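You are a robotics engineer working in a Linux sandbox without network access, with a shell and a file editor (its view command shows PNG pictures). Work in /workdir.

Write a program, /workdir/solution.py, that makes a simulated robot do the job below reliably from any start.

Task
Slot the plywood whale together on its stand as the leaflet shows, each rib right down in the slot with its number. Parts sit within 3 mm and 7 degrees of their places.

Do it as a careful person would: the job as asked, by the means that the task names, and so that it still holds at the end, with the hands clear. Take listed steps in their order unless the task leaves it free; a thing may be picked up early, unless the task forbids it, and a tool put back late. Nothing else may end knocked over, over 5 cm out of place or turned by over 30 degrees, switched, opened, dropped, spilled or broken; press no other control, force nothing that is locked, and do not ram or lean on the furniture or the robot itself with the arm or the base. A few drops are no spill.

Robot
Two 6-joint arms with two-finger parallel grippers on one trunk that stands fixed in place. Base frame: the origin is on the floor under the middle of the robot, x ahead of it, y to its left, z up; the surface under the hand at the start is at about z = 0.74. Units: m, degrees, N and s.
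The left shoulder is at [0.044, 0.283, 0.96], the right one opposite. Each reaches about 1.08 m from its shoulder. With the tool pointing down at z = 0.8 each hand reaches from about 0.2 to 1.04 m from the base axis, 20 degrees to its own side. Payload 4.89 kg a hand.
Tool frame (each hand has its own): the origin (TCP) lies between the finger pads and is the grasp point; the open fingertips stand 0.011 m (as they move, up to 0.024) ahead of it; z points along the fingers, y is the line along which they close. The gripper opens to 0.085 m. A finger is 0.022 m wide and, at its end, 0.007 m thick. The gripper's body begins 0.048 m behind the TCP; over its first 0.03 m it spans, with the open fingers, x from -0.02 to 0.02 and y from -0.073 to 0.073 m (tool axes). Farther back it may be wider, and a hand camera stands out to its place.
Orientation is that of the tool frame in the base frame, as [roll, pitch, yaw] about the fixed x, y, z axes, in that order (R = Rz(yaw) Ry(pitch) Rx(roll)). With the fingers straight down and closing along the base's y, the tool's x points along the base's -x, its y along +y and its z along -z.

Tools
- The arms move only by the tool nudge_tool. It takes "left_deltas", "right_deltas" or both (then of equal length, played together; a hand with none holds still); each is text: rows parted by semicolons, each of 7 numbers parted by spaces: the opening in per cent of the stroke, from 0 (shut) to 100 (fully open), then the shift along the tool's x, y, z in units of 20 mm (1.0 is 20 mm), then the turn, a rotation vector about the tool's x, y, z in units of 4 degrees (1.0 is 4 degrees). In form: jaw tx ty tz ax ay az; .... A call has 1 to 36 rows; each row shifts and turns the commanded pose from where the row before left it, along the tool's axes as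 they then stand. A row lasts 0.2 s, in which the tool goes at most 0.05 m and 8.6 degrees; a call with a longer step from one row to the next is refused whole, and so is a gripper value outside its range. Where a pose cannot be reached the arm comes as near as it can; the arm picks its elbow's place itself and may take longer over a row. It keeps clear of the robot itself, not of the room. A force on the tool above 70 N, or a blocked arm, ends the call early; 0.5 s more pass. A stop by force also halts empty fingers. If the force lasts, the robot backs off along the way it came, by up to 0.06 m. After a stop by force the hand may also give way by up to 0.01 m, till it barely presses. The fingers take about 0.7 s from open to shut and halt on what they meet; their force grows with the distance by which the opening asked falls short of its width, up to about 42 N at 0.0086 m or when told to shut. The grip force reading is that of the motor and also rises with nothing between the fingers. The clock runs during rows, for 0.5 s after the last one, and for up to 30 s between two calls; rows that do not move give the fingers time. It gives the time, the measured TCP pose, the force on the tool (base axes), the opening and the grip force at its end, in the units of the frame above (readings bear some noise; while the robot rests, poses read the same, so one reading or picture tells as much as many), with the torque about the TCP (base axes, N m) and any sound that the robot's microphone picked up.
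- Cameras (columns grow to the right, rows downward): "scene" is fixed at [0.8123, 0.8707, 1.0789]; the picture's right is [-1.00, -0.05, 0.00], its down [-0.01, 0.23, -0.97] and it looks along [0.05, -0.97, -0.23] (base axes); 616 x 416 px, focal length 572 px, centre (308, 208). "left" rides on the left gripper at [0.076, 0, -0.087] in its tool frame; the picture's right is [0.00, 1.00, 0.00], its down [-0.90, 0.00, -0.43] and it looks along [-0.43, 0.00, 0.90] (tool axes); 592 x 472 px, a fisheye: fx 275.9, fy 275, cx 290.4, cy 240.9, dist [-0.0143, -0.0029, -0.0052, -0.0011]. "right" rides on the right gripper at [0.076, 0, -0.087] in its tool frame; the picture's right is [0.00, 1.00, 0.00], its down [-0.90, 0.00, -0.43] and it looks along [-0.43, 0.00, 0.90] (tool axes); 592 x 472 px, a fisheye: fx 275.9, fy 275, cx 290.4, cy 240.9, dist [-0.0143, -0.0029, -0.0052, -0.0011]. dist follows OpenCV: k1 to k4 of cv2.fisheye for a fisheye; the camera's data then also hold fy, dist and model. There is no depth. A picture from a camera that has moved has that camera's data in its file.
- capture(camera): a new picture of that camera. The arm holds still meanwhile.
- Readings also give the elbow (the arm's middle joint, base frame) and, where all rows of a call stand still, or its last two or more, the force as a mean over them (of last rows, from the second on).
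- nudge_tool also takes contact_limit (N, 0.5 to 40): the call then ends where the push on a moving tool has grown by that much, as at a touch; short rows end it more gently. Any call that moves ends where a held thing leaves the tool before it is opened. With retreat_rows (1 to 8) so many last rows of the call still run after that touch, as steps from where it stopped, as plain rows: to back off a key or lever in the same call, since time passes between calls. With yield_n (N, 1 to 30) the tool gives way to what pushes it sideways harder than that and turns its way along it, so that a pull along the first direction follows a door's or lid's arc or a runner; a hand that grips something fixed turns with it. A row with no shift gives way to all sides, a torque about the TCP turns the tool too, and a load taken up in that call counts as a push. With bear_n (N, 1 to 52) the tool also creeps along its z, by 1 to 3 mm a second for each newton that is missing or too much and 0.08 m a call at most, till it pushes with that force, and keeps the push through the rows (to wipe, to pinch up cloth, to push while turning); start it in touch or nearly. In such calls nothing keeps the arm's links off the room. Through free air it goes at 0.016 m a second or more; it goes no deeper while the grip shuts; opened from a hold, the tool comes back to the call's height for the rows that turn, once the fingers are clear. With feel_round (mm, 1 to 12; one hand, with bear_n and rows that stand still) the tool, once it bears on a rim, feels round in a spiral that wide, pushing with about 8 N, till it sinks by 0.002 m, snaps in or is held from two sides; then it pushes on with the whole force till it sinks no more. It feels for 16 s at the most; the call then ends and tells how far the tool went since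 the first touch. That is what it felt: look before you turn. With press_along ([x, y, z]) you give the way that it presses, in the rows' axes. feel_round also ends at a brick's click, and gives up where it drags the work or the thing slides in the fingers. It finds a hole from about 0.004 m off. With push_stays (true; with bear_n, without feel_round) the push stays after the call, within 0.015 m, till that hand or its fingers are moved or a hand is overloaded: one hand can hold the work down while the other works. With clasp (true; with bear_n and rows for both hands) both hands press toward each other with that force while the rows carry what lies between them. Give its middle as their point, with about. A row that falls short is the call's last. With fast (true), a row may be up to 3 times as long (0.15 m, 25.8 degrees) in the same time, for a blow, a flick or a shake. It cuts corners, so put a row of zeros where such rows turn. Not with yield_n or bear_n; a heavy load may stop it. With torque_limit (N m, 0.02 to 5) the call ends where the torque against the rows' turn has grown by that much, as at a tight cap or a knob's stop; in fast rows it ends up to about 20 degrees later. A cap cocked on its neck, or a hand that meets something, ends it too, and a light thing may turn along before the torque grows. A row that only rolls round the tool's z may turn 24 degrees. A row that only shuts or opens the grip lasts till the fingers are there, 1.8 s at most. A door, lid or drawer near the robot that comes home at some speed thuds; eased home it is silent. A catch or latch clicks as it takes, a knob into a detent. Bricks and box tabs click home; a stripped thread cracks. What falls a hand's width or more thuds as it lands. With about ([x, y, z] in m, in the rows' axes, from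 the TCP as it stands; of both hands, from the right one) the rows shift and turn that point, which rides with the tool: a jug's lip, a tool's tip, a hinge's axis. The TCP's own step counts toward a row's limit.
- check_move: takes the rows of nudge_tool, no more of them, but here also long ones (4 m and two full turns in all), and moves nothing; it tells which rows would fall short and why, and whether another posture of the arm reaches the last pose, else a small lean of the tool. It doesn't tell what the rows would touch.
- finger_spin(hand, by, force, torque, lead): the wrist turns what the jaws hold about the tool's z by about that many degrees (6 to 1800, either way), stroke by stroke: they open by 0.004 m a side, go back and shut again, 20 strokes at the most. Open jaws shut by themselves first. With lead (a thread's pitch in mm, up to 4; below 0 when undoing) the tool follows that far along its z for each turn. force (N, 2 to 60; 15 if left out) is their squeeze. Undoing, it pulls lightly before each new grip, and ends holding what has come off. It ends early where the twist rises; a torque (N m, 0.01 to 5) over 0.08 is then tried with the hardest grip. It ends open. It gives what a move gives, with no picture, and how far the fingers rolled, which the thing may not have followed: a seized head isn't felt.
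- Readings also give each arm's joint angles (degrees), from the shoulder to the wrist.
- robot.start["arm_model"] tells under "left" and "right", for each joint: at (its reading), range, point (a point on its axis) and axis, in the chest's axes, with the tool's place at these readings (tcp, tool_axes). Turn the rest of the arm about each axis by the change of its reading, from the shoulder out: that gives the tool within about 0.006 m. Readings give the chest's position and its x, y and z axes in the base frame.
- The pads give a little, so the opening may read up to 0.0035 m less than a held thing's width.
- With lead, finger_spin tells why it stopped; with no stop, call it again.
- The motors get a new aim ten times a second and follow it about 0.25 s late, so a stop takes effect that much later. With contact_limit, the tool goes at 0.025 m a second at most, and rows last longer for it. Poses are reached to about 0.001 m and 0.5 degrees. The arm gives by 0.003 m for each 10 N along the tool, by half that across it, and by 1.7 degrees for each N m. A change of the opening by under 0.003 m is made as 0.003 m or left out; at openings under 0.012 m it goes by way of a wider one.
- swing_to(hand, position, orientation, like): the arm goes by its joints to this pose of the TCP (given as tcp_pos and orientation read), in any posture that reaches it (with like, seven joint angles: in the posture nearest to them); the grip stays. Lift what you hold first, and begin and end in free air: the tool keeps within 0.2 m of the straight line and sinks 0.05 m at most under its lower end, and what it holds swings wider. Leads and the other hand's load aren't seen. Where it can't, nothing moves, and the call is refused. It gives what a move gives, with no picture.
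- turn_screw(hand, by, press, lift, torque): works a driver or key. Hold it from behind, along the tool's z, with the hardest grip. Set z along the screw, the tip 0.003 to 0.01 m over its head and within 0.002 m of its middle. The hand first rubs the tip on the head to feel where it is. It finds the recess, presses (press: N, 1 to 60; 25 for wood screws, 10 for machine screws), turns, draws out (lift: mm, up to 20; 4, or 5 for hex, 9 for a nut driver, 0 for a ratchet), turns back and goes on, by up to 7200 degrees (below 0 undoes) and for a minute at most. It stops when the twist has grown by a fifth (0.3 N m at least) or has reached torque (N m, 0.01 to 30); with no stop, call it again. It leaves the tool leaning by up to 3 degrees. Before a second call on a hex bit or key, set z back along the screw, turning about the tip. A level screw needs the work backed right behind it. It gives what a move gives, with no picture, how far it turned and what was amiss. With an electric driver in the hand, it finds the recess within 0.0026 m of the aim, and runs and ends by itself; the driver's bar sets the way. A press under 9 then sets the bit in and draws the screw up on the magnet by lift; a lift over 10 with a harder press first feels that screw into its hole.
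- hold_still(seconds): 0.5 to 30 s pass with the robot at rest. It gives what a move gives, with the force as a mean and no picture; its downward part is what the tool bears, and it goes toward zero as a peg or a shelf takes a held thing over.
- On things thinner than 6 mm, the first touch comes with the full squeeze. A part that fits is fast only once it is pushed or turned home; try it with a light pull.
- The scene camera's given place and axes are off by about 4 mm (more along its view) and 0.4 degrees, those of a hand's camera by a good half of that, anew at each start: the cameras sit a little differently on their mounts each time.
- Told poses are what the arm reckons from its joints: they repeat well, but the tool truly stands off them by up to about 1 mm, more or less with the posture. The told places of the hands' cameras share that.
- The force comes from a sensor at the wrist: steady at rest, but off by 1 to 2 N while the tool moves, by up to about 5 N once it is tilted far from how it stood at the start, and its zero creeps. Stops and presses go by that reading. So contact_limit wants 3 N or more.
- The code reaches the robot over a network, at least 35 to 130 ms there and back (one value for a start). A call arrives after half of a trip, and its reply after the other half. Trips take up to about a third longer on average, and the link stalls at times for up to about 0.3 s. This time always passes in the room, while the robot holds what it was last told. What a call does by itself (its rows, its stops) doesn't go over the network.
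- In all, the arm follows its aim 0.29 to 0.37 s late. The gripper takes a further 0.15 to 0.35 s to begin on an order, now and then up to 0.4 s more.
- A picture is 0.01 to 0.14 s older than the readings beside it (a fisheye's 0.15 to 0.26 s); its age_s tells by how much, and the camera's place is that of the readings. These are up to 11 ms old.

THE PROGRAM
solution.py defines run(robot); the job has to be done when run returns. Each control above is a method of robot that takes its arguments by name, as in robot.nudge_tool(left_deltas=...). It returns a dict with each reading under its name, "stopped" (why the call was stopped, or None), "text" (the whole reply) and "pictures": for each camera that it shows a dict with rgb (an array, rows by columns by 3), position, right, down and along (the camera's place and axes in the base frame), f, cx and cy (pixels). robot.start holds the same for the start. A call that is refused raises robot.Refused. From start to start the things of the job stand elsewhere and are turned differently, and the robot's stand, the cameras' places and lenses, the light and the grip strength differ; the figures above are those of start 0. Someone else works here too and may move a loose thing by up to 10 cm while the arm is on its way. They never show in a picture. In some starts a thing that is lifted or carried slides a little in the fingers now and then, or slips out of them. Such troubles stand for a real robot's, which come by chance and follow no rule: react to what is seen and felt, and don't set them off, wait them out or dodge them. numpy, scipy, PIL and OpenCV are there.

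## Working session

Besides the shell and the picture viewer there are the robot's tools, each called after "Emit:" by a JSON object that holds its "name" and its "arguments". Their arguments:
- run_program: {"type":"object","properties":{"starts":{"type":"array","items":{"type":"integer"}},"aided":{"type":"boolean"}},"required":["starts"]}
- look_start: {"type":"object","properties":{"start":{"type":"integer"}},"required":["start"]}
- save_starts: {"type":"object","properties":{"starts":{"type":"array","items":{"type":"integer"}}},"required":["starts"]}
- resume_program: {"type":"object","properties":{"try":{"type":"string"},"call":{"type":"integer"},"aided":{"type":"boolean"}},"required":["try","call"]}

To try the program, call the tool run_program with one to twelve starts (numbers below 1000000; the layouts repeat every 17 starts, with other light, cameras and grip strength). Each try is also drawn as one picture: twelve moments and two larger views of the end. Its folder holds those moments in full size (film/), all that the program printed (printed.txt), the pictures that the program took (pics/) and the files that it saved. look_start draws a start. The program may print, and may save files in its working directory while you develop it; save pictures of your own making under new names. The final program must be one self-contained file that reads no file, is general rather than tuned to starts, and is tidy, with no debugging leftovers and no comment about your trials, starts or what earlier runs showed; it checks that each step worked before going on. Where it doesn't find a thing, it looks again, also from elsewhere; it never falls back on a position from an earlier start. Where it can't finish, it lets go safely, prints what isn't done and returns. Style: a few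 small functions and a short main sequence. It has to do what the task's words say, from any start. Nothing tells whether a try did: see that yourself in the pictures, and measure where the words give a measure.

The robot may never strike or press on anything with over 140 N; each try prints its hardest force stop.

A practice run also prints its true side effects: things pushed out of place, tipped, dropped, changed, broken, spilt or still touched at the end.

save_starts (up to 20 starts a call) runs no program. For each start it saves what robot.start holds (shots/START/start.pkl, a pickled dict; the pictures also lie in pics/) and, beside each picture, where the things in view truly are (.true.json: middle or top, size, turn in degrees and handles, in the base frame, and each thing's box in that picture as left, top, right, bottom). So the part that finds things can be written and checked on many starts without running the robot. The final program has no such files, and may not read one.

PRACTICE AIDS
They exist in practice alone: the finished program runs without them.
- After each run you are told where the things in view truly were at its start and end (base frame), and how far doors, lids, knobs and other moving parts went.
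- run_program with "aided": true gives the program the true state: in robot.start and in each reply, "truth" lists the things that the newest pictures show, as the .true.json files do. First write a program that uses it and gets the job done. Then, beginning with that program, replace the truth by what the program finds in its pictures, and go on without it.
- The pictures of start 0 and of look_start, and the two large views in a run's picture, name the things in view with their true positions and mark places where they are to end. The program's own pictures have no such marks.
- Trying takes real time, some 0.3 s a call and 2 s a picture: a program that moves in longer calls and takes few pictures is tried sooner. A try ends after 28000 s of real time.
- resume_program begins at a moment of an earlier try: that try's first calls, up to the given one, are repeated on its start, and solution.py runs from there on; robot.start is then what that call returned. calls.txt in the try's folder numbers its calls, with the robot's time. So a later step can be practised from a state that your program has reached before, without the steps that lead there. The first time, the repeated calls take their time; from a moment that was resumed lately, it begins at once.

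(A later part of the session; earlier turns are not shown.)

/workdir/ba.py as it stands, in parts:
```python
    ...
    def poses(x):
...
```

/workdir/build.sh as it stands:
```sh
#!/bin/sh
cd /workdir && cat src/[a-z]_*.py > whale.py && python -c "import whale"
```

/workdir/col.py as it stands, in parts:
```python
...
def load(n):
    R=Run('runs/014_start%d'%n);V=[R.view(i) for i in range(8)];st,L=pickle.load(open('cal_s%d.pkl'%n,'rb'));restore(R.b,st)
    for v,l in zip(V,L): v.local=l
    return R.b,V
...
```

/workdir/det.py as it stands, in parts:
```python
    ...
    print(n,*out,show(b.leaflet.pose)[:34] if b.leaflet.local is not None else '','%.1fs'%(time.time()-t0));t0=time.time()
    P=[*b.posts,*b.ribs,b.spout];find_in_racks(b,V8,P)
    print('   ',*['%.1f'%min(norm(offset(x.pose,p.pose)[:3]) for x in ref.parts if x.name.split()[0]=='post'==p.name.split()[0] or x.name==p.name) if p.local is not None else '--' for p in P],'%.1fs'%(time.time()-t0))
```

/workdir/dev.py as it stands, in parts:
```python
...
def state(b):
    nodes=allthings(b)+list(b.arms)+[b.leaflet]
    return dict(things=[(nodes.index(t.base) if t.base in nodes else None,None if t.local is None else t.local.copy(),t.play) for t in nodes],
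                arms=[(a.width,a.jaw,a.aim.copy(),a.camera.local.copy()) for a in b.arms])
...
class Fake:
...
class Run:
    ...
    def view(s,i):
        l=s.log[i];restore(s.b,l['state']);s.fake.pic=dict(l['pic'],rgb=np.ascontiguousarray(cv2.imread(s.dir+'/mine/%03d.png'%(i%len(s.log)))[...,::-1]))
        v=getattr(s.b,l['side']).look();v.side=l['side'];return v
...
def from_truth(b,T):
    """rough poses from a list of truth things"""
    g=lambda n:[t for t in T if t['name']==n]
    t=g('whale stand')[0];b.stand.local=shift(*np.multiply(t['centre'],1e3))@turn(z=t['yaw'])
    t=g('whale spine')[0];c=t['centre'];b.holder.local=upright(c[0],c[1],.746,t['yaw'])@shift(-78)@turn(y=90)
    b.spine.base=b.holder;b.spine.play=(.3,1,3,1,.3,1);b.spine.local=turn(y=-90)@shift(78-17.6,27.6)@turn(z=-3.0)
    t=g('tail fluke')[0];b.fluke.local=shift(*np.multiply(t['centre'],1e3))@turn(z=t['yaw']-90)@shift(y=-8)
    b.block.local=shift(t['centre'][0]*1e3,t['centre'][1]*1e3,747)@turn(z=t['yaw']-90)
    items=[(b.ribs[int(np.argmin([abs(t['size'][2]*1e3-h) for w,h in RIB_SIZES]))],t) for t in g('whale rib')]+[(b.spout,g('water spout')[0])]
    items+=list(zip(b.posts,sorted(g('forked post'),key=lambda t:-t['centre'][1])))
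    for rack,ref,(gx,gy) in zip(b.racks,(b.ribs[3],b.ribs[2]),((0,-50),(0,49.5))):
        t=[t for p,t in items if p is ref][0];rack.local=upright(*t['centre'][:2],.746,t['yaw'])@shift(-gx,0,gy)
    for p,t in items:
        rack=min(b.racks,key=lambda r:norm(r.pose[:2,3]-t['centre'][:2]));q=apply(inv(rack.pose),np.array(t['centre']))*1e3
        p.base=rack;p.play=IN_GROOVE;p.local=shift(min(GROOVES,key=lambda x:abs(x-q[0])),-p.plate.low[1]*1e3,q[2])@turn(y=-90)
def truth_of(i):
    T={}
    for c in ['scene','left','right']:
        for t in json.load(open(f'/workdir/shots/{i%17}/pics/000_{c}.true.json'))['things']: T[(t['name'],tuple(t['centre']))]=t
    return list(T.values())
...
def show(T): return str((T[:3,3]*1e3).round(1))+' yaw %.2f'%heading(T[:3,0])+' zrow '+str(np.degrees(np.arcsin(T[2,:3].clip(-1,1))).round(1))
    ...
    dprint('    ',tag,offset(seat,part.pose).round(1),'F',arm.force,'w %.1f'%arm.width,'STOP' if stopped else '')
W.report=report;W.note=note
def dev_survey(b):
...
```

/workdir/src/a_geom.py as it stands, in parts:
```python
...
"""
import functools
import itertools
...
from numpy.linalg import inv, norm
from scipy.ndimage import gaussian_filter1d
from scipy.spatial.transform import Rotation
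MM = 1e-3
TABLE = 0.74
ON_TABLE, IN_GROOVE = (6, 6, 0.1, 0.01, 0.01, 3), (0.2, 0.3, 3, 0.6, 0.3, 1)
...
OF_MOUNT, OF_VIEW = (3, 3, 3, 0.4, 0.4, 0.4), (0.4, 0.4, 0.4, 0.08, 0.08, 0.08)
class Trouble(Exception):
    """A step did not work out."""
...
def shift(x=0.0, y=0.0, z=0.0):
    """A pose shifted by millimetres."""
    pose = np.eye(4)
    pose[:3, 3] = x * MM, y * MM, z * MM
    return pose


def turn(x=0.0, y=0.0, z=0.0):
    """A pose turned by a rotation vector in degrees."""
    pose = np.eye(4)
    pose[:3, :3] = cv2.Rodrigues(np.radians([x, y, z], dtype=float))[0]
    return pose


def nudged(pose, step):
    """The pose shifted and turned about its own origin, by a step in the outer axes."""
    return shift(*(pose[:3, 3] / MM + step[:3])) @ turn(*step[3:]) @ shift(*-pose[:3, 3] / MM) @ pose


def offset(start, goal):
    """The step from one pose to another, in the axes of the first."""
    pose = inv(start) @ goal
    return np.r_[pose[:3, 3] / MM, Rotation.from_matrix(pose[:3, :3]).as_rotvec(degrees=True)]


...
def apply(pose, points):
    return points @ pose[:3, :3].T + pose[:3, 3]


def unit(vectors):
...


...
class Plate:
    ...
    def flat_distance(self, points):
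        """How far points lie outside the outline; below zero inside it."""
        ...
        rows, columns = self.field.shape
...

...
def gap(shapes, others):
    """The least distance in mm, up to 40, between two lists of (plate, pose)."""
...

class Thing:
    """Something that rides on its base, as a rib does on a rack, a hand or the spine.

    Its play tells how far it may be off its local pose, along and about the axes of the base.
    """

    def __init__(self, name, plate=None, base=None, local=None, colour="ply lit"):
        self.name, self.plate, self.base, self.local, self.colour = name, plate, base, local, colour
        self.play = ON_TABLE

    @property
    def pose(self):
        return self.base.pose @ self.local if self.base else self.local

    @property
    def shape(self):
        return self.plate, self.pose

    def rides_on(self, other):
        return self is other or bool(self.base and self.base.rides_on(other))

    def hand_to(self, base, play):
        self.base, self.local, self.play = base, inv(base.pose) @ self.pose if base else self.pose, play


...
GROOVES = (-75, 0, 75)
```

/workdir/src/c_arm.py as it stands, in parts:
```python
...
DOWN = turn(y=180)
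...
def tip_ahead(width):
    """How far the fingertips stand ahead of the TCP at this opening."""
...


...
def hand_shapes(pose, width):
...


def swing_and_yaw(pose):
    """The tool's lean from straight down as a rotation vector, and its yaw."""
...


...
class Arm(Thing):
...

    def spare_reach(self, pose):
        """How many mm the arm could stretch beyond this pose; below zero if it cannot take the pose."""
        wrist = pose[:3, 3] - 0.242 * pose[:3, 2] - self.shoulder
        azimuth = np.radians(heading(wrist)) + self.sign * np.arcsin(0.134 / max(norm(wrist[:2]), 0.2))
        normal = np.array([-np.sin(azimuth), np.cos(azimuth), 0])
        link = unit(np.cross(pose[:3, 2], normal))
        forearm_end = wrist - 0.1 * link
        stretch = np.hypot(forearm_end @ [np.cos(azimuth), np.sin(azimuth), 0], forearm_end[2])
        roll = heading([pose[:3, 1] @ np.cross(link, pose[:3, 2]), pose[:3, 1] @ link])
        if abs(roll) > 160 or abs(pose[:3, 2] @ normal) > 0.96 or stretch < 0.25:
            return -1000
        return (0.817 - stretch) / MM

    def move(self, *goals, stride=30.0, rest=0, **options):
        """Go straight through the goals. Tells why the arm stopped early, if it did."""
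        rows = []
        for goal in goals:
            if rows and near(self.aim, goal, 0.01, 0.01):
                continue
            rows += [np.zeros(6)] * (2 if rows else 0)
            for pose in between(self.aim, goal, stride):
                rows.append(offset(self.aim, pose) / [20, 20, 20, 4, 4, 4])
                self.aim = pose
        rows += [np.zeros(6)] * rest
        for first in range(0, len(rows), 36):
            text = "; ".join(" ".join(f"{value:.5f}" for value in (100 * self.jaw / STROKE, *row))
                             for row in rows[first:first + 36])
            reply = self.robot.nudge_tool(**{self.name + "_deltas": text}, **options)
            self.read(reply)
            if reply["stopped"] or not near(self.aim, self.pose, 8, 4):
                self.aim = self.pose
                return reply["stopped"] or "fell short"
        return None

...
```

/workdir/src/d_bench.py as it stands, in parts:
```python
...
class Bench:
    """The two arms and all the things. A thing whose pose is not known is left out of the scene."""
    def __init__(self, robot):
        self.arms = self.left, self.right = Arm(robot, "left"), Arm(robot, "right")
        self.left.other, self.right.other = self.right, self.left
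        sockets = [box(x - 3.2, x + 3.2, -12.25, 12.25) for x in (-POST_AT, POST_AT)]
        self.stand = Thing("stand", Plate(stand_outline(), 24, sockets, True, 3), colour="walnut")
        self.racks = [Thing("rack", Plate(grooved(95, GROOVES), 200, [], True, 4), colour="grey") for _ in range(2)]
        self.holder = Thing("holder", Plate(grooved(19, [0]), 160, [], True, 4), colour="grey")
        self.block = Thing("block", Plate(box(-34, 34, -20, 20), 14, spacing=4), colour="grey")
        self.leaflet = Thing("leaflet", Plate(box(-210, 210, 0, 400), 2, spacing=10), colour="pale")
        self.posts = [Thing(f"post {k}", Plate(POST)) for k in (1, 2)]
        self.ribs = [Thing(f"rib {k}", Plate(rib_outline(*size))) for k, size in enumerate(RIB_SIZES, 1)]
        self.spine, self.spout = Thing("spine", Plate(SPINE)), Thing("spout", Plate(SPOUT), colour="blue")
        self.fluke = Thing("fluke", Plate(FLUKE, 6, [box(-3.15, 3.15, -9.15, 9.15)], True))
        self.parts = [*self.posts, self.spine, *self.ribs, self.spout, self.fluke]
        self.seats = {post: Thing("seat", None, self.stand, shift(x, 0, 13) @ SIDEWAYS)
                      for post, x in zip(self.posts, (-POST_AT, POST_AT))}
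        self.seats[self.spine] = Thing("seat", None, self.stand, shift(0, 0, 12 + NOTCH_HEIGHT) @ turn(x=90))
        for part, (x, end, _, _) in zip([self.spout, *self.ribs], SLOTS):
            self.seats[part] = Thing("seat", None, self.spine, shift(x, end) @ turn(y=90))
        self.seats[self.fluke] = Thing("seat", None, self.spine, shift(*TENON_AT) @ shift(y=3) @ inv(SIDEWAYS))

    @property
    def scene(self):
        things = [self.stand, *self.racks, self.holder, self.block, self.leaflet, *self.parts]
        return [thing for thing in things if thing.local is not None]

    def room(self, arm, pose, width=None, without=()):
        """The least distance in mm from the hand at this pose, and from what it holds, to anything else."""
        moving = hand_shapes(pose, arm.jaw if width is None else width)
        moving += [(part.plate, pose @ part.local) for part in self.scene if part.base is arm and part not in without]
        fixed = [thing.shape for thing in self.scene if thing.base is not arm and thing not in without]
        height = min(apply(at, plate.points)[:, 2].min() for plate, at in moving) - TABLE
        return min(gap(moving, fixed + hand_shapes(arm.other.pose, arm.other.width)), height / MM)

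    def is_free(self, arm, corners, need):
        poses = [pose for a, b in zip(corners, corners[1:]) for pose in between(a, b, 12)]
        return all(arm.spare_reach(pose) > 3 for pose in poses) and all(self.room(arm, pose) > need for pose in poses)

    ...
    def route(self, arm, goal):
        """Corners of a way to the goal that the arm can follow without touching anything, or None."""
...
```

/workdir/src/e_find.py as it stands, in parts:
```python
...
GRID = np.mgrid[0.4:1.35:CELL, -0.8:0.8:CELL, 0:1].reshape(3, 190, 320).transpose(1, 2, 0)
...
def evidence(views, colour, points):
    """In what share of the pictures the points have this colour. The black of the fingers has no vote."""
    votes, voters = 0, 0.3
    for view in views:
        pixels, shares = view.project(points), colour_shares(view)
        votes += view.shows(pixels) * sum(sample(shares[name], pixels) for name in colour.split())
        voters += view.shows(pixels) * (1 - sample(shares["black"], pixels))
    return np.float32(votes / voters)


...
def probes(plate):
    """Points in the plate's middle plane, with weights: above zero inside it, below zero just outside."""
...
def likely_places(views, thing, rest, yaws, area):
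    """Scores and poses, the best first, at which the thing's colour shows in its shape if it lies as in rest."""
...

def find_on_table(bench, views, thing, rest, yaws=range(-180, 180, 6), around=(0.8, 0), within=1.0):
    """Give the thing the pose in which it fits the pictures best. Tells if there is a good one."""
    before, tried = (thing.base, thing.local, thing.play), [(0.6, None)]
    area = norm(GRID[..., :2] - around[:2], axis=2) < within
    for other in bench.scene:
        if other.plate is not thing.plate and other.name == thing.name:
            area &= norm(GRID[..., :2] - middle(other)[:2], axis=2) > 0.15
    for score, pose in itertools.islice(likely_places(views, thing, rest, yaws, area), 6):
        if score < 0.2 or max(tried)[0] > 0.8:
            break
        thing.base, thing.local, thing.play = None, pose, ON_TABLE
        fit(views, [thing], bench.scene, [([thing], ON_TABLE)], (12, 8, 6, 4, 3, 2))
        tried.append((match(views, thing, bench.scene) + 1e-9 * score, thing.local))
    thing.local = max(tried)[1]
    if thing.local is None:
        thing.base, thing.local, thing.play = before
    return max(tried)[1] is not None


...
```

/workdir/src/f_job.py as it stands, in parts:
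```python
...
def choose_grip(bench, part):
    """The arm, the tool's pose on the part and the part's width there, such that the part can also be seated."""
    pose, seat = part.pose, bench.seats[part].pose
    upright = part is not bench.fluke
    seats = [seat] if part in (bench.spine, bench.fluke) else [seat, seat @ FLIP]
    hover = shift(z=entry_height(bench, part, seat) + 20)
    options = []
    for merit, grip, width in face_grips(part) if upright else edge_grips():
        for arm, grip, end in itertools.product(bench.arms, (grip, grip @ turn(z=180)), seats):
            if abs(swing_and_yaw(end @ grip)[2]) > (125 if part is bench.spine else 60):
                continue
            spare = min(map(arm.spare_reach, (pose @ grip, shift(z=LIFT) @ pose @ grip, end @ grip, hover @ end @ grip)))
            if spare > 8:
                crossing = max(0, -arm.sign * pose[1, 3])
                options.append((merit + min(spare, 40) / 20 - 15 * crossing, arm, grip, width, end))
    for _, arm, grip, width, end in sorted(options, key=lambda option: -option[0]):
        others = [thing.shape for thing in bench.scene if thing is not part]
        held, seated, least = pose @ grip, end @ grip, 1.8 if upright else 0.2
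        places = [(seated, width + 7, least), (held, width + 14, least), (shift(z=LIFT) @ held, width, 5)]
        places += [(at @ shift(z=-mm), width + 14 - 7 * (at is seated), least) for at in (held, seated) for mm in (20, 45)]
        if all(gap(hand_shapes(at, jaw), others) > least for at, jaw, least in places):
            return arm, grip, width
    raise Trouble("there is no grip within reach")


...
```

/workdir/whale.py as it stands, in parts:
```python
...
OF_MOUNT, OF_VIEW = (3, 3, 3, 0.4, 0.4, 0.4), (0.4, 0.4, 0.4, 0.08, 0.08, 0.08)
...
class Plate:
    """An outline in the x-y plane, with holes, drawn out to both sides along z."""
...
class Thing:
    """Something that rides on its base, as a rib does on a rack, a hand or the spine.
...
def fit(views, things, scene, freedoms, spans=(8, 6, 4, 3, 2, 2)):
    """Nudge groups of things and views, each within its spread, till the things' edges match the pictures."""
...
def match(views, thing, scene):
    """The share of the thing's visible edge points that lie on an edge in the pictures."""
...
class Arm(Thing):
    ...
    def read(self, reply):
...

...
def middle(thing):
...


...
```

```bash
cd /workdir; python - <<'E'
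s=open('src/e_find.py').read()
a=s.index('def find_on_table')
s=s[:a]+'''def try_pose(bench, views, thing, base, local, play, spans):
    """Fit the thing to the pictures from this pose on, and tell how well it then matches them."""
    views = [copy.copy(view) for view in views]
    thing.base, thing.local, thing.play = base, local, play
    fit(views, [thing], bench.scene, [([thing], play)] + [([view], np.multiply(OF_VIEW, 3)) for view in views], spans)
    return match(views, thing, bench.scene)


def find_on_table(bench, views, thing, rest, yaws=range(-180, 180, 6), around=(0.8, 0), within=1.0):
    """Give the thing the pose in which it fits the pictures best. Tells if there is a good one."""
    best, found = 0.6, (thing.base, thing.local, thing.play)
    area = norm(GRID[..., :2] - around[:2], axis=2) < within
    for other in bench.scene:
        if other is not thing and other.name == thing.name:
            area &= norm(GRID[..., :2] - middle(other)[:2], axis=2) > 0.15
    for score, pose in itertools.islice(likely_places(views, thing, rest, yaws, area), 6):
        if score > 0.15 and best < 0.8:
            quality = try_pose(bench, views, thing, None, pose, ON_TABLE, (12, 8, 6, 4, 3, 2))
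            print('   ',thing.name,round(float(score),2),round(float(quality),2))
            if quality > best:
                best, found = quality, (None, thing.local, ON_TABLE)
    thing.base, thing.local, thing.play = found
    return best > 0.6


def groove_places(views, part, rack):
    """Scores and poses on the rack, the best first, at which the part's colour shows in its shape."""
    points, weights = probes(part.plate)
    shown = points[:, 1] - part.plate.low[1] > 16 * MM
    weights = np.where(weights > 0, 1 / (weights[shown] > 0).sum(), -1 / (weights[shown] < 0).sum())[shown]
    for x in GROOVES:
        places = [shift(x, -part.plate.low[1] / MM, z) @ turn(y=-90) for z in range(-90, 91, 2)]
        scores = evidence(views, part.colour, np.array([apply(rack.pose @ at, points[shown]) for at in places])) @ weights
        for k in np.flatnonzero((scores == maximum_filter1d(scores, 21)) & (scores > 0.15)):
            yield scores[k], places[k]


def find_in_racks(bench, views, parts):
    """Stand each part where its outline fits best in a groove, the clearest part first."""
    options = []
    for rack, part in itertools.product([rack for rack in bench.racks if rack.local is not None], parts):
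        sights = {view: rack.pose[:3, 3] - view.pose[:3, 3] for view in views}
        facing = [view for view in views if norm(sights[view]) < 0.5 and abs(unit(sights[view]) @ rack.pose[:3, 0]) > 0.3]
        for score, place in sorted(groove_places(facing, part, rack), key=lambda option: -option[0])[:4]:
            quality = try_pose(bench, facing, part, rack, place, IN_GROOVE, (4, 3, 2))
            options.append((quality + score, quality, part, rack, part.local))
        part.base = part.local = None
    for _, quality, part, rack, place in sorted(options, key=lambda option: -option[0]):
        others = [(other.plate, other.local) for other in bench.parts if other.base is rack]
        if quality > 0.5 and part.local is None and gap([(part.plate, place)], others) > 0:
            part.base, part.local = rack, place
    for p in parts: print('      ',p.name,*['%s%.2f/%.2f'%('*'*(o[4] is p.local),o[0]-o[1],o[1]) for o in sorted(options,key=lambda o:-o[0]) if o[2] is p][:3])
'''
open('src/e_find.py','w').write(s)
s=open('src/a_geom.py').read()
s=s.replace('import functools','import copy\nimport functools').replace('import gaussian_filter1d','import gaussian_filter1d, maximum_filter1d');open('src/a_geom.py','w').write(s)
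E
./build.sh; export OMP_NUM_THREADS=1 OPENBLAS_NUM_THREADS=1; python det.py 18 > o1.txt & python det.py 22 > o2.txt; wait; cat o1.txt o2.txt | tr -d "'(),"
```

```text
    stand 0.66 0.78
    stand 0.46 0.4
    stand 0.46 0.37
    stand 0.4 0.2
    stand 0.4 0.21
    stand 0.32 0.3
    rack 0.59 0.66
    rack 0.53 0.34
    rack 0.47 0.7
    rack 0.46 0.2
    rack 0.43 0.26
    rack 0.42 0.22
    rack 0.59 0.66
    rack 0.53 0.34
    rack 0.46 0.2
    rack 0.43 0.26
    rack 0.42 0.22
    rack 0.4 0.2
    spine 0.75 0.74
    spine 0.52 0.3
    spine 0.52 0.38
    spine 0.5 0.26
    spine 0.44 0.24
    spine 0.44 0.3
    fluke 0.55 0.75
    fluke 0.49 0.74
    fluke 0.48 0.75
    fluke 0.47 0.5
    fluke 0.43 0.31
    fluke 0.43 0.3
    leaflet 0.35 0.19
    leaflet 0.35 0.12
    leaflet 0.33 0.2
    leaflet 0.31 0.13
    leaflet 0.31 0.13
    leaflet 0.31 0.16
18 stand 0.45/2.1/0.2 rack 0.58/2.1/0.1 rack 0.36/3.8/0.3 spine 0.51/1.7/0.5 fluke 0.60/2.3/0.2 leaflet NOT FOUND  14.2s
       post 1 *0.66/0.92 0.50/0.96 0.39/0.34
       post 2 0.66/0.92 *0.50/0.96 0.39/0.34
       rib 1 *0.75/0.92 0.74/0.48 0.55/0.23
       rib 2 *0.69/0.86 0.50/0.55 0.65/0.32
       rib 3 *0.54/0.89 0.65/0.34 0.32/0.58
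       rib 4 *0.56/0.83 0.57/0.28 0.45/0.25
       rib 5 *0.56/0.82 0.51/0.27 0.27/0.50
       rib 6 *0.59/0.82 0.60/0.34 0.37/0.29
       rib 7 *0.37/0.82 0.56/0.24 0.26/0.50
       rib 8 *0.49/0.96 0.39/0.38 0.42/0.34
       rib 9 *0.27/0.91 0.52/0.16 0.25/0.38
       rib 10 *0.28/0.78 0.23/0.64 0.18/0.48
       spout *0.47/0.82
    4.8 2.3 5.4 1.8 2.4 4.7 2.2 5.3 2.0 5.2 2.1 4.3 3.3 4.3s
    stand 0.47 0.9
    rack 0.58 0.7
    rack 0.53 0.68
    rack 0.51 0.28
    rack 0.45 0.25
    rack 0.43 0.21
    rack 0.42 0.46
    rack 0.53 0.68
    rack 0.42 0.46
    rack 0.38 0.3
    rack 0.38 0.26
    rack 0.37 0.27
    rack 0.35 0.26
    spine 0.76 0.78
    spine 0.49 0.38
    spine 0.49 0.28
    spine 0.49 0.38
    spine 0.44 0.33
    spine 0.41 0.34
    fluke 0.54 0.79
    fluke 0.52 0.79
    fluke 0.5 0.73
    fluke 0.48 0.37
    fluke 0.43 0.38
    fluke 0.41 0.36
    leaflet 0.35 0.16
    leaflet 0.31 0.14
    leaflet 0.31 0.15
    leaflet 0.31 0.18
    leaflet 0.3 0.18
    leaflet 0.3 0.18
22 stand 0.80/1.1/0.4 rack 0.61/2.2/0.2 rack 0.58/2.5/0.1 spine 0.72/1.6/0.4 fluke 0.72/0.9/0.5 leaflet NOT FOUND  12.1s
       post 1 *0.67/0.89 0.33/0.97 0.37/0.43
       post 2 0.67/0.89 *0.33/0.97 0.37/0.43
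       rib 1 *0.52/0.93 0.64/0.56 0.55/0.35
       rib 2 *0.58/0.79 0.66/0.37 0.52/0.32
       rib 3 *0.57/0.95 0.61/0.45 0.50/0.23
       rib 4 *0.55/0.88 0.60/0.35 0.35/0.27
       rib 5 *0.52/0.77 0.47/0.48 0.45/0.29
       rib 6 *0.51/0.73 0.64/0.33 0.20/0.51
       rib 7 *0.39/0.82 0.47/0.33 0.45/0.22
       rib 8 *0.27/0.94 0.51/0.41 0.40/0.29
       rib 9 *0.36/0.82 0.38/0.36 0.22/0.36
       rib 10 0.16/0.56 0.19/0.44 0.21/0.40
       spout *0.45/0.84
    1.8 2.6 2.4 1.9 1.8 2.2 1.8 2.1 2.0 2.6 2.2 -- 2.4 3.7s
```

```bash
cd /workdir; python - <<'E'
s=open('src/e_find.py').read()
a=s.index('def try_pose')
s=s[:a]+'''def try_poses(bench, views, thing, options, spans):
    """Fit the thing from each (base, local pose, play) on, and keep what matches best. Tells if one does match."""
    best, found = 0.55, (thing.base, thing.local, thing.play)
    for thing.base, thing.local, thing.play in options:
        trial = [copy.copy(view) for view in views]
        fit(trial, [thing], bench.scene, [([thing], thing.play)] + [([view], OF_MOUNT) for view in trial], spans)
        quality = match(trial, thing, bench.scene)
        OUT.append('%.2f'%quality)
        if quality > best:
            best, found = quality, (thing.base, thing.local, thing.play)
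        if best > 0.75:
            break
    thing.base, thing.local, thing.play = found
    OUT.append('|')
    return best > 0.55
OUT=[]

def find_on_table(bench, views, thing, rest, yaws=range(-180, 180, 6), around=(0.8, 0), within=1.0):
    area = norm(GRID[..., :2] - around[:2], axis=2) < within
    for other in bench.scene:
        if other is not thing and other.name == thing.name:
            area &= norm(GRID[..., :2] - middle(other)[:2], axis=2) > 0.15
    places = itertools.islice(likely_places(views, thing, rest, yaws, area), 6)
    options = [(None, pose, ON_TABLE) for score, pose in places if score > 0.15]
    return try_poses(bench, views, thing, options, (12, 8, 6, 4, 3, 2))


def find_in_racks(bench, views, part):
    points, weights = probes(part.plate)
    shown = points[:, 1] - part.plate.low[1] > 16 * MM
    weights = np.where(weights > 0, 1 / (weights[shown] > 0).sum(), -1 / (weights[shown] < 0).sum())[shown]
    options = []
    for rack, x in itertools.product([rack for rack in bench.racks if rack.local is not None], GROOVES):
        sights = [rack.pose[:3, 3] - view.pose[:3, 3] for view in views]
        facing = [view for view, sight in zip(views, sights) if abs(unit(sight) @ rack.pose[:3, 0]) > norm(sight)]
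        places = [shift(x, -part.plate.low[1] / MM, z) @ turn(y=-90) for z in range(-90, 91, 2)]
        spots = np.array([apply(rack.pose @ place, points[shown]) for place in places])
        scores = evidence(facing, part.colour, spots) @ weights
        others = [(other.plate, other.local) for other in bench.parts if other.base is rack and other is not part]
        options += [(scores[k], facing, rack, places[k]) for k in np.flatnonzero(scores == maximum_filter1d(scores, 15))
                    if scores[k] > 0.03 and gap([(part.plate, places[k])], others) > 0]
    options.sort(key=lambda option: -option[0])
    return try_poses(bench, views, part, [(rack, place, IN_GROOVE) for _, _, rack, place in options[:6]], (4, 3, 2))
'''
s=s.replace('votes, voters = 0, 0.3','votes, voters = np.zeros(points.shape[:-1]), 0.3')
open('src/e_find.py','w').write(s)
s=open('src/d_bench.py').read()
s=s.replace('colour="pale")','colour="pale lit ply walnut grey")');open('src/d_bench.py','w').write(s)
s=open('det.py').read()
s=s.replace("P=[*b.posts,*b.ribs,b.spout];find_in_racks(b,V8,P)","P=[*b.ribs[:5],*b.posts,b.spout,*b.ribs[5:]];[find_in_racks(b,V,p) for p in P];print('   ',*W.OUT);W.OUT.clear()")
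open('det.py','w').write(s)
E
./build.sh; export OMP_NUM_THREADS=1 OPENBLAS_NUM_THREADS=1; python det.py 18 19 20 21 > o1.txt & python det.py 22 23 24 25 > o2.txt; wait; cat o1.txt o2.txt | tr -d "'(),"
```

```text
18 stand 0.47/1.8/0.2 rack 0.54/1.9/0.1 rack 0.32/4.2/0.3 spine 0.51/1.8/0.5 fluke 0.57/2.3/0.1 leaflet NOT FOUND  11.3s
    0.80 | 0.67 0.36 0.71 0.21 0.26 0.22 | 0.67 0.36 0.21 0.26 0.22 0.21 | 0.75 0.30 0.39 0.27 0.24 0.29 | 0.75 | 0.25 0.21 0.27 0.20 0.17 0.16 | 0.65 0.87 | 0.65 0.87 | 0.57 0.87 | 0.64 0.91 | 0.88 | 0.89 | 0.78 | 0.79 | 0.92 | 0.54 0.36 0.88 | 0.84 | 0.66 0.89 | 0.82 |
    5.0 1.8 2.3 4.0 2.3 4.7 1.9 3.6 4.7 2.4 6.3 2.2 5.2 2.0s
19 stand 0.51/4.2/0.1 rack 0.48/3.8/0.2 rack 0.59/3.4/0.1 spine 0.66/5.0/0.3 fluke 0.52/8.7/0.7 leaflet NOT FOUND  13.7s
    0.77 | 0.69 0.38 0.72 0.35 0.24 0.23 | 0.69 0.38 0.24 0.23 0.26 0.27 | 0.75 0.41 0.41 0.29 0.32 0.31 | 0.72 0.72 0.72 0.38 0.34 0.38 | 0.33 0.27 0.37 0.24 0.26 0.20 | 0.86 | 0.82 | 0.93 | 0.53 0.95 | 0.84 | 0.87 | 0.95 | 0.84 | 0.93 | 0.88 | 0.34 0.39 0.91 | 0.55 0.78 | 0.88 |
    3.2 4.1 3.4 4.2 3.4 3.3 4.0 3.6 3.9 3.5 4.3 3.5 3.7 2.1s
20 stand 0.50/1.2/0.2 rack 0.41/1.3/0.2 rack 0.51/1.1/0.2 spine 0.39/1.1/0.4 fluke 0.54/4.4/0.2 leaflet NOT FOUND  10.1s
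    0.83 | 0.69 0.39 0.71 0.39 0.28 0.24 | 0.69 0.39 0.28 0.24 0.30 0.23 | 0.77 | 0.78 | 0.28 0.23 0.25 0.32 0.22 0.19 | 0.78 | 0.43 0.81 | 0.57 0.86 | 0.46 0.94 | 0.75 0.51 0.39 0.19 0.32 0.23 | 0.89 | 0.88 | 0.86 | 0.88 | 0.56 0.36 0.91 | 0.91 | 0.63 0.94 | 0.95 |
    2.1 2.0 2.2 1.9 2.6 2.7 3.6 1.2 2.0 2.6 2.3 2.8 1.8 2.8s
21 stand 0.40/2.6/0.1 rack 0.55/2.0/0.1 rack 0.35/2.4/0.1 spine 0.58/2.6/0.3 fluke 0.73/4.3/0.2 leaflet NOT FOUND  10.0s
    0.88 | 0.72 0.35 0.74 0.32 0.27 0.27 | 0.72 0.35 0.27 0.27 0.24 0.24 | 0.77 | 0.80 | 0.42 0.35 0.27 0.28 0.23 0.26 | 0.54 0.79 | 0.76 | 0.55 0.93 | 0.60 0.26 0.84 | 0.51 0.83 | 0.86 | 0.88 | 0.64 | 0.70 0.86 | 0.57 0.25 0.86 | 0.43 0.28 0.80 | 0.51 0.84 | 0.89 |
    1.8 3.8 3.4 2.0 3.2 2.5 4.3 10.2 2.6 2.6 1.5 2.9 3.8 2.8s
22 stand 0.42/3.3/0.3 rack 0.62/2.2/0.2 rack 0.37/3.5/0.0 spine 0.70/1.8/0.3 fluke 0.58/1.7/0.5 leaflet NOT FOUND  8.9s
    0.82 | 0.70 0.70 0.30 0.26 0.22 0.41 | 0.70 0.41 0.31 0.27 0.27 0.27 | 0.79 | 0.79 | 0.24 0.19 0.27 0.28 0.19 0.19 | 0.51 0.34 0.92 | 0.59 0.85 | 0.72 0.97 | 0.59 0.92 | 0.88 | 0.80 | 0.37 0.22 0.41 0.43 0.96 | 0.84 | 0.61 0.92 | 0.60 0.75 0.33 0.51 0.49 0.44 | 0.44 0.48 0.61 0.83 | 0.67 0.94 | 0.92 |
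    2.4 3.2 3.1 2.2 3.0 3.1 2.5 3.0 2.1 3.4 3.0 4.9 3.5 2.8s
23 stand 0.49/0.6/0.1 rack 0.60/1.2/0.2 rack 0.39/2.1/0.2 spine 0.48/1.5/0.5 fluke 0.55/1.8/0.4 leaflet NOT FOUND  9.3s
    0.87 | 0.68 0.37 0.24 0.21 0.71 0.26 | 0.68 0.37 0.24 0.21 0.26 0.23 | 0.75 | 0.76 | 0.36 0.33 0.24 0.22 0.24 0.10 | 0.59 0.84 | 0.53 0.83 | 0.64 0.94 | 0.33 0.92 | 0.67 0.87 | 0.88 | 0.91 | 0.92 | 0.48 0.29 0.86 | 0.63 0.29 0.79 | 0.68 0.33 0.91 | 0.64 0.89 | 0.96 |
    1.9 1.0 0.6 2.4 0.9 0.9 1.8 1.6 2.0 1.2 2.0 1.6 1.6 2.6s
24 stand 0.32/3.9/0.1 rack 0.40/3.4/0.0 rack 0.28/2.6/0.0 spine 0.31/3.1/0.5 fluke 0.39/4.7/0.0 leaflet NOT FOUND  10.7s
    0.80 | 0.33 0.65 0.67 0.35 0.24 0.24 | 0.33 0.65 0.24 0.30 0.23 0.25 | 0.75 | 0.73 0.71 0.54 0.35 0.40 0.39 | 0.39 0.27 0.28 0.26 0.22 0.20 | 0.33 0.44 0.30 0.70 0.27 0.30 | 0.40 0.42 0.83 | 0.74 0.60 0.29 0.33 0.29 0.32 | 0.44 0.34 0.81 | 0.41 0.80 | 0.85 | 0.88 | 0.40 | 0.45 0.43 0.86 | 0.90 | 0.42 0.35 0.96 | 0.79 | 0.88 |
    3.0 4.1 3.5 2.9 3.7 2.5 2.8 -- 3.1 3.4 3.4 4.2 2.8 3.5s
25 stand 0.50/3.2/0.1 rack 0.45/3.9/0.0 rack 0.47/3.0/0.1 spine 0.51/4.1/0.7 fluke 0.38/6.0/0.2 leaflet 0.65/0.0/0.0 [1137.4   40.9  743. ] yaw -97.58  11.6s
    0.86 | 0.69 0.70 0.35 0.36 0.27 0.24 | 0.69 0.35 0.27 0.24 0.26 0.23 | 0.74 0.41 0.34 0.29 0.29 0.25 | 0.75 0.75 | 0.98 | 0.44 0.87 | 0.59 0.81 | 0.50 0.91 | 0.50 0.30 0.90 | 0.54 0.80 | 0.88 | 0.81 | 0.53 | 0.54 0.86 | 0.53 0.83 | 0.53 0.32 0.89 | 0.92 | 0.47 |
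    2.9 4.4 4.1 2.7 4.4 5.2 2.9 -- 2.7 4.8 3.4 4.1 -- 2.8s
```

```bash
cd /workdir; cat > leaf.py <<'E'
from col import *
rest=shift(z=743)@turn(x=60)
for n in (18,19,20,22,23):
    b,V=load(n);V=[V[i] for i in (0,1,2,4,5,6)]
    area=norm(GRID[...,:2]-b.spine.pose[:2,3],axis=2)<.3
    for col,pl in (('pale',Plate(box(-210,210,0,400),2)),('pale',Plate(box(-210,210,0,120),2)),('pale grey walnut',Plate(box(-210,210,0,120),2))):
        t=Thing('x',pl,colour=col)
        print(n,col,*['%.2f %s'%(s,show(p)[:34].replace(' 743.','')) for s,p in itertools.islice(likely_places(V,t,rest,range(-132,-47,6),area),3)])
E
python leaf.py
```

```text
18 pale 0.36 [1110. -125. ] yaw -132.00 zr 0.34 [1095. -225. ] yaw -114.00 zr 0.34 [1130.  200. ] yaw -48.00 zro
18 pale 0.26 [1080. -135. ] yaw -78.00 zro 0.20 [1070.  -80. ] yaw -78.00 zro 0.18 [1185.  -90. ] yaw -48.00 zro
18 pale grey walnut 0.38 [760. -30.] yaw -84.00 zrow [ 0.37 [ 770. -145. ] yaw -84.00 zro 0.34 [765. -90.] yaw -84.00 zrow [
19 pale 0.35 [1125.  250. ] yaw -54.00 zro 0.33 [1140. -255. ] yaw -132.00 zr 0.32 [1180.  225. ] yaw -48.00 zro
19 pale 0.33 [1290.  -75. ] yaw -90.00 zro 0.29 [1195. -125. ] yaw -48.00 zro 0.28 [1290.  -15. ] yaw -90.00 zro
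19 pale grey walnut 0.49 [1290.  -80. ] yaw -90.00 zro 0.46 [1290.  -25. ] yaw -90.00 zro 0.43 [1290.   70. ] yaw -90.00 zro
20 pale 0.35 [1095. -145. ] yaw -132.00 zr 0.35 [1075. -215. ] yaw -120.00 zr 0.34 [1140. -265. ] yaw -120.00 zr
20 pale 0.21 [1185.  -85. ] yaw -48.00 zro 0.20 [1215. -190. ] yaw -60.00 zro 0.19 [1070. -165. ] yaw -72.00 zro
20 pale grey walnut 0.37 [725. -35.] yaw -72.00 zrow [ 0.35 [755. -95.] yaw -66.00 zrow [ 0.34 [ 710. -155. ] yaw -102.00 zr
22 pale 0.34 [1160.  285. ] yaw -48.00 zro 0.32 [1030.  360. ] yaw -114.00 zr 0.32 [1100.  265. ] yaw -60.00 zro
22 pale 0.25 [1180. -115. ] yaw -48.00 zro 0.24 [1055.  -40. ] yaw -78.00 zro 0.16 [1120.  -55. ] yaw -48.00 zro
22 pale grey walnut 0.45 [790.  75.] yaw -90.00 zrow [ 0.41 [790.  20.] yaw -90.00 zrow [ 0.38 [790. -35.] yaw -90.00 zrow [
23 pale 0.39 [1020. -290. ] yaw -96.00 zro 0.38 [1145.  210. ] yaw -48.00 zro 0.38 [1100. -260. ] yaw -120.00 zr
23 pale 0.25 [1185. -145. ] yaw -48.00 zro 0.19 [1020. -195. ] yaw -90.00 zro 0.15 [1090. -270. ] yaw -54.00 zro
23 pale grey walnut 0.45 [725. -45.] yaw -78.00 zrow [ 0.44 [ 745. -145. ] yaw -78.00 zro 0.42 [710.  15.] yaw -84.00 zrow [
```

```bash
cd /workdir; python - <<'E'
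s=open('src/d_bench.py').read()
import re
s=re.sub(r'        self.leaflet = .*\n','',s).replace(' self.leaflet,','')
s=s.replace('''return all(arm.spare_reach(pose) > 3 for pose in poses) and all(''','''return arm.spare_reach(np.array(poses)).min() > 0 and all(''')
open('src/d_bench.py','w').write(s)
s=open('dev.py').read().replace('+[b.leaflet]','');open('dev.py','w').write(s)
s=open('src/c_arm.py').read()
a=s.index('    def spare_reach');b=s.index('    def move(')
s=s[:a]+'''    def spare_reach(self, poses):
        """How many mm the arm could stretch beyond each pose; below zero if it cannot take the pose."""
        across, ahead = poses[..., :3, 1], poses[..., :3, 2]
        wrist = poses[..., :3, 3] - 0.242 * ahead - self.shoulder
        aside = np.arcsin(0.134 / np.maximum(norm(wrist[..., :2], axis=-1), 0.2))
        azimuth = np.arctan2(wrist[..., 1], wrist[..., 0]) + self.sign * aside
        normal = np.stack([-np.sin(azimuth), np.cos(azimuth), 0 * azimuth], -1)
        link = unit(np.cross(ahead, normal))
        stretch = norm(np.cross(wrist - 0.1 * link, normal), axis=-1)
        awkward = ((across * np.cross(link, ahead)).sum(-1) < -0.94) | (abs((ahead * normal).sum(-1)) > 0.96)
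        return np.where(awkward | (stretch < 0.25), -1000, (0.817 - stretch) / MM)

'''+s[b:]
open('src/c_arm.py','w').write(s)
s=open('src/a_geom.py').read()
s=s.replace('''def rides_on(self, other):''','''def rides_on(self, other):''').replace('''    def rides_on(self, other):''','''    @property
    def middle(self):
        return apply(self.pose, self.plate.centre)

    def rides_on(self, other):''')
s=s.replace('''def offset(start, goal):''','''def about(point, pose):
    """The same turn about another point."""
    return shift(*point / MM) @ pose @ shift(*-point / MM)


def offset(start, goal):''')
s=s.replace('''    return shift(*(pose[:3, 3] / MM + step[:3])) @ turn(*step[3:]) @ shift(*-pose[:3, 3] / MM) @ pose
''','''    return shift(*step[:3]) @ about(pose[:3, 3], turn(*step[3:])) @ pose
''')
open('src/a_geom.py','w').write(s)
E
git init -q . 2>/dev/null; mkdir -p old; mv src/f_job.py old/
cat > src/f_grip.py <<'E'


# ---------------------------------------------------------------- choosing a grip

FLIP = turn(y=180)
LIFT = 24

# hold and take are the tool's poses on the part, once it is lifted and while it still stands in its groove.
Grip = collections.namedtuple("Grip", "arm hold take width")


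@functools.lru_cache(None)
def face_grips(plate):
    """Ways to hold an upright plate by its faces: merit, the tool's pose on it, the middle of the contact, width."""
    pad = np.array(list(itertools.product(range(-10, 11, 2), [0], range(-13, 24, 2)))) * MM
    rim, grips = plate.points * [1, 1, 0] / MM, []
    balance = (np.argwhere(plate.field < 0).mean(0)[::-1] * plate.CELL + plate.corner)[0]
    for tilt in range(-60, 61, 10):
        slant = turn(z=tilt) @ turn(x=90)
        across, _, deep = (rim @ slant[:3, :3]).T
        for aside in np.arange(across.min() - 3, across.max() + 3, 2 + plate.radius // 0.04):
            first = deep[abs(across - aside) < 11].min()
            for depth in (11, 14, 17, 20, 24, 28, 34):
                hold = slant @ shift(aside, 0, first + depth - 24)
                spots = apply(hold, pad)
                spots = spots[plate.flat_distance(spots) < 0]
                if len(spots) > 18:
                    lever = abs(spots[:, 0].mean() - balance) / plate.radius
                    grips.append((2 * np.log(len(spots)) - abs(tilt) / 25 - 4 * lever, hold, spots.mean(0), 6))
    return grips


def fluke_grips():
    """Ways to hold the lying fluke between its leading edge and its notch; a lean lets the arm reach further."""
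    for tilt, lean in itertools.product(range(-30, 31, 5), np.arange(0, 18.1, 1.5)):
        width = 46.5 * np.cos(np.radians(lean)) + 6 * np.sin(np.radians(lean))
        tip = shift(0, 25.7, 5.5 * np.sin(np.radians(abs(tilt))) + lean / 30 - 0.8)
        hold = tip @ turn(y=tilt) @ turn(x=lean) @ DOWN @ shift(0, -width / 2, -tip_ahead(width))
        yield -abs(tilt) / 4 - lean / 4, hold, np.zeros(3), width


def ends(bench, part):
    """The poses in which the part is right: most parts may face either way."""
    seat = bench.seats[part].pose
    return [seat] if part in (bench.spine, bench.fluke) else [seat, seat @ FLIP]


def entry_height(bench, part):
    """How many mm over its seat the part first comes clear of what it is slotted into."""
    under = [thing.shape for thing in (bench.stand, bench.spine, *bench.posts)
             if thing is not part and thing.rides_on(bench.stand)]
    seat = bench.seats[part].pose
    return next(height for height in range(8, 150) if gap([(part.plate, shift(z=height) @ seat)], under) > 1) - 1


def reachable_grips(bench, part):
    """Grips with which an arm can both take and seat the part, the best first, each with the pose it ends in."""
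    flat = part is bench.fluke
    merits, holds, contacts, widths = map(np.array, zip(*(fluke_grips() if flat else face_grips(part.plate))))
    leans = [0] if flat else [0, 3, -3, 6, -6, 9, -9, 12, -12, 15, -15]
    takes = np.array([turn(x=lean) @ holds for lean in leans])
    takes[..., :3, 3] += [contacts - apply(turn(x=lean), contacts) for lean in leans]
    hover, options = shift(z=entry_height(bench, part) + 10), []
    for arm, roll, end in itertools.product(bench.arms, (np.eye(4), turn(z=180)), ends(bench, part)):
        taken, seated = part.pose @ takes @ roll, end @ holds @ roll
        spare = np.minimum(arm.spare_reach(shift(z=LIFT / 2) @ taken), arm.spare_reach(hover @ seated))
        value = merits - np.abs(leans)[:, None] / 6 + np.sqrt(spare.clip(0, 30)) / 2 - 15 * max(0, -arm.sign * part.pose[1, 3])
        camera_behind = seated[:, 1, 1] > (-0.6 if part is bench.spine else 0.4)
        value[(spare < 3) | ~camera_behind] = -np.inf
        options += [(value[k, n], Grip(arm, holds[n] @ roll, takes[k, n] @ roll, widths[n]), end)
                    for n, k in enumerate(value.argmax(0)) if value[k, n] > -np.inf]
    return [(grip, end) for _, grip, end in sorted(options, key=lambda option: -option[0])]


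def clear_at(bench, part, pose, width, least):
    """If the hand can come to this pose along its fingers, and keep this far from all but the part."""
    others = [thing.shape for thing in bench.scene if thing is not part] + [TABLE_TOP]
    return all(gap(hand_shapes(pose @ shift(z=-mm), width), others) > least for mm in (0, 20, 45))


def choose_grip(bench, part):
    least = 0.5 if part is bench.fluke else 1.8
    for grip, end in reachable_grips(bench, part):
        taken = part.pose @ grip.take
        if (clear_at(bench, part, end @ grip.hold, grip.width + 7, least)
                and clear_at(bench, part, taken, grip.width + 14, least)
                and clear_at(bench, part, shift(z=LIFT) @ taken, grip.width, 5)):
            return grip
    raise Trouble("there is no grip within reach")
E
python - <<'E'
s=open('/workdir/src/a_geom.py').read().replace('import copy','import collections\nimport copy');open('/workdir/src/a_geom.py','w').write(s)
s=open('/workdir/src/f_grip.py').read()
s=s.replace('''    others = [thing.shape for thing in bench.scene if thing is not part] + [TABLE_TOP]
    return all(gap(hand_shapes(pose @ shift(z=-mm), width), others) > least for mm in (0, 20, 45))''','''    others = [thing.shape for thing in bench.scene if thing is not part]
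    return all(clearance(hand_shapes(pose @ shift(z=-mm), width), others) > least for mm in (0, 20, 45))''')
open('/workdir/src/f_grip.py','w').write(s)
s=open('/workdir/src/a_geom.py').read()
s=s.replace('''class Thing:''','''def clearance(shapes, others):
    """The same, with the table top counted among the others."""
    return min(gap(shapes, others), *((apply(pose, plate.points)[:, 2].min() - TABLE) / MM for plate, pose in shapes))


class Thing:''')
open('/workdir/src/a_geom.py','w').write(s)
s=open('/workdir/src/d_bench.py').read()
a=s.index('        height = min(apply');b=s.index('    def is_free')
s=s[:a]+'''        return clearance(moving, fixed + hand_shapes(arm.other.pose, arm.other.width))

'''+s[b:]
open('/workdir/src/d_bench.py','w').write(s)
s=open('/workdir/dev.py').read()
s=s.replace("@shift(78-17.6,27.6)@turn(z=-3.0)","@shift(78-17.6,26.2)@turn(z=-3.5)").replace("W.report=report;W.note=note","")
open('/workdir/dev.py','w').write(s)
E
./build.sh; cat > t2.py <<'E'
from dev import *
for i in map(int,sys.argv[1:]):
    b=Bench(Fake());from_truth(b,truth_of(i));out=[];t=time.time();extra=''
    for a in b.arms: a.local=a.aim=shift(480,430*a.sign,1040)@DOWN
    for p in b.parts:
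        try:
            arm,g,tk,w=choose_grip(b,p);s=swing_and_yaw(p.pose@tk);o='%s%d'%(arm.name[0],round(norm(s[:2])));lean=norm(offset(g,tk)[3:])
            if lean>.1: o+='/%d'%round(lean)
            if p in(b.spine,b.fluke): extra+=' | x%.0f swing %s spare %.0f'%(g[0,3]*1e3,s[:2].round(0),arm.spare_reach(p.pose@tk))
            home=arm.aim;arm.jaw=arm.width=w+14
            if not b.route(arm,p.pose@tk@shift(z=-45)): o+='A'
            arm.local=p.pose@tk;p.base,p.local=arm,inv(g);arm.local=arm.aim=shift(z=LIFT)@arm.local;arm.jaw=arm.width=w
            end=min(ends(b,p),key=lambda e:abs(swing_and_yaw(e@g)[2]))
            if not b.route(arm,shift(z=entry_height(b,p)+20)@end@g): o+='B'
            arm.local=arm.aim=home;arm.jaw=arm.width=85;out.append(o)
        except Trouble: out.append('---')
        p.base,p.local=b.seats[p].base,b.seats[p].local
    print('%2d'%i,' '.join('%4s'%o for o in out),round(time.time()-t),extra,flush=True)
E
export OMP_NUM_THREADS=1 OPENBLAS_NUM_THREADS=1; python t2.py 0 1 2 3 4 5 6 7 8 > o1.txt & python t2.py 9 10 11 12 13 14 15 16 > o2.txt; wait; cat o1.txt o2.txt
```

```text
 0   l0   r0  l36   l0   r0   r0   l0  r20  l10   r0  l10   r0  l20   l0   r0 21  | x-148 swing [-36.  -2.] spare 22 | x-0 swing [-0.  0.] spare 21
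 1   l0   r0  r33   l0   r0   r0   l0   r0  l10   r0  l20   r0  r10   l0   r0 22  | x-8 swing [33.  0.] spare 27 | x-0 swing [-0. -0.] spare 33
 2   l0   r0  l36   l0  r10   r0   l0  r10  l10   r0  l20   r0  l20   l0  r17 19  | x-148 swing [-36.  -8.] spare 27 | x1 swing [ -4. -17.] spare 3
 3   l0   r0 r28/15   l0   r0   r0   l0   r0   l0   r0   l0   r0  l10   l0   r0 18  | x-8 swing [ 24. -14.] spare 28 | x-0 swing [-0.  0.] spare 42
 4  l10   r0 r20/15  l10  r10   r0  l20   r0  l20   r0  l20   r0  l20  l10  r26 23  | x-10 swing [ 14. -15.] spare 16 | x-5 swing [-15. -21.] spare 5
 5   l0   r0 l14/12   l0  r20  r10   l0   r0   l0   r0   l0   r0  l10   l0   r0 18  | x-12 swing [ -6. -12.] spare 27 | x-0 swing [-0. -0.] spare 101
 6   l0   r0  l36   l0   r0   r0   l0   r0  l10   r0  l20   r0  r10   l0   r0 23  | x-63 swing [-36.  -4.] spare 29 | x-0 swing [-0.  0.] spare 61
 7   l0   r0 l12/12   l0   r0   r0   l0   r0   l0   r0   l0   r0  l10   l0   r0 19  | x-15 swing [  3. -12.] spare 28 | x-0 swing [-0.  0.] spare 31
 8   l0   r0 l16/15   l0  r30  r20   l0  r10   l0   r0   l0   r0  l10   l0  r15 16  | x-12 swing [ -8. -14.] spare 21 | x-0 swing [ -2. -15.] spare 12
 9   l0   r0 l20/12   l0   r0   r0   l0   r0   l0   r0   l0   r0  l10   l0   r4 18  | x-39 swing [-16. -12.] spare 22 | x-0 swing [ 0. -4.] spare 22
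10   l0   r0  l36   l0   r0   r0   l0   r0   l0   r0  l20   r0  l20   l0   r1 22  | x-36 swing [-36.  -7.] spare 32 | x-0 swing [ 0. -1.] spare 25
11   l0   r0 l9/6   l0   r0   r0   l0  r10   l0   r0   l0   r0  l10   l0  --- 20  | x-12 swing [-7. -6.] spare 31
12  l10   r0 r28/15  l10  r10  r10  l20  r10  l30   r0  l40   r0  r10  l10  --- 18  | x15 swing [ 23. -16.] spare 30
13   l0   r0 r28/15   l0  r10  r10  l10  r20  l10   r0  l20   r0  l20   l0   r0 21  | x15 swing [ 24. -14.] spare 17 | x-0 swing [-0. -0.] spare 38
14   l0   r0 l10/9   l0  r10  r10   l0  r10   l0   r0   l0   r0  l10   l0   r0 18  | x-15 swing [ 3. -9.] spare 26 | x-0 swing [-0. -0.] spare 59
15   l0   r0 l30/15   l0  r30  r20   l0  r10   l0   r0   l0   r0  l10   l0   r0 18  | x-148 swing [-27. -14.] spare 10 | x-0 swing [-0.  0.] spare 24
16   l0   r0 l15/15   l0  r30  r20   l0  r10   l0   r0  l10   r0  l10   l0   r9 18  | x-15 swing [  2. -15.] spare 20 | x-0 swing [-1. -9.] spare 21
```

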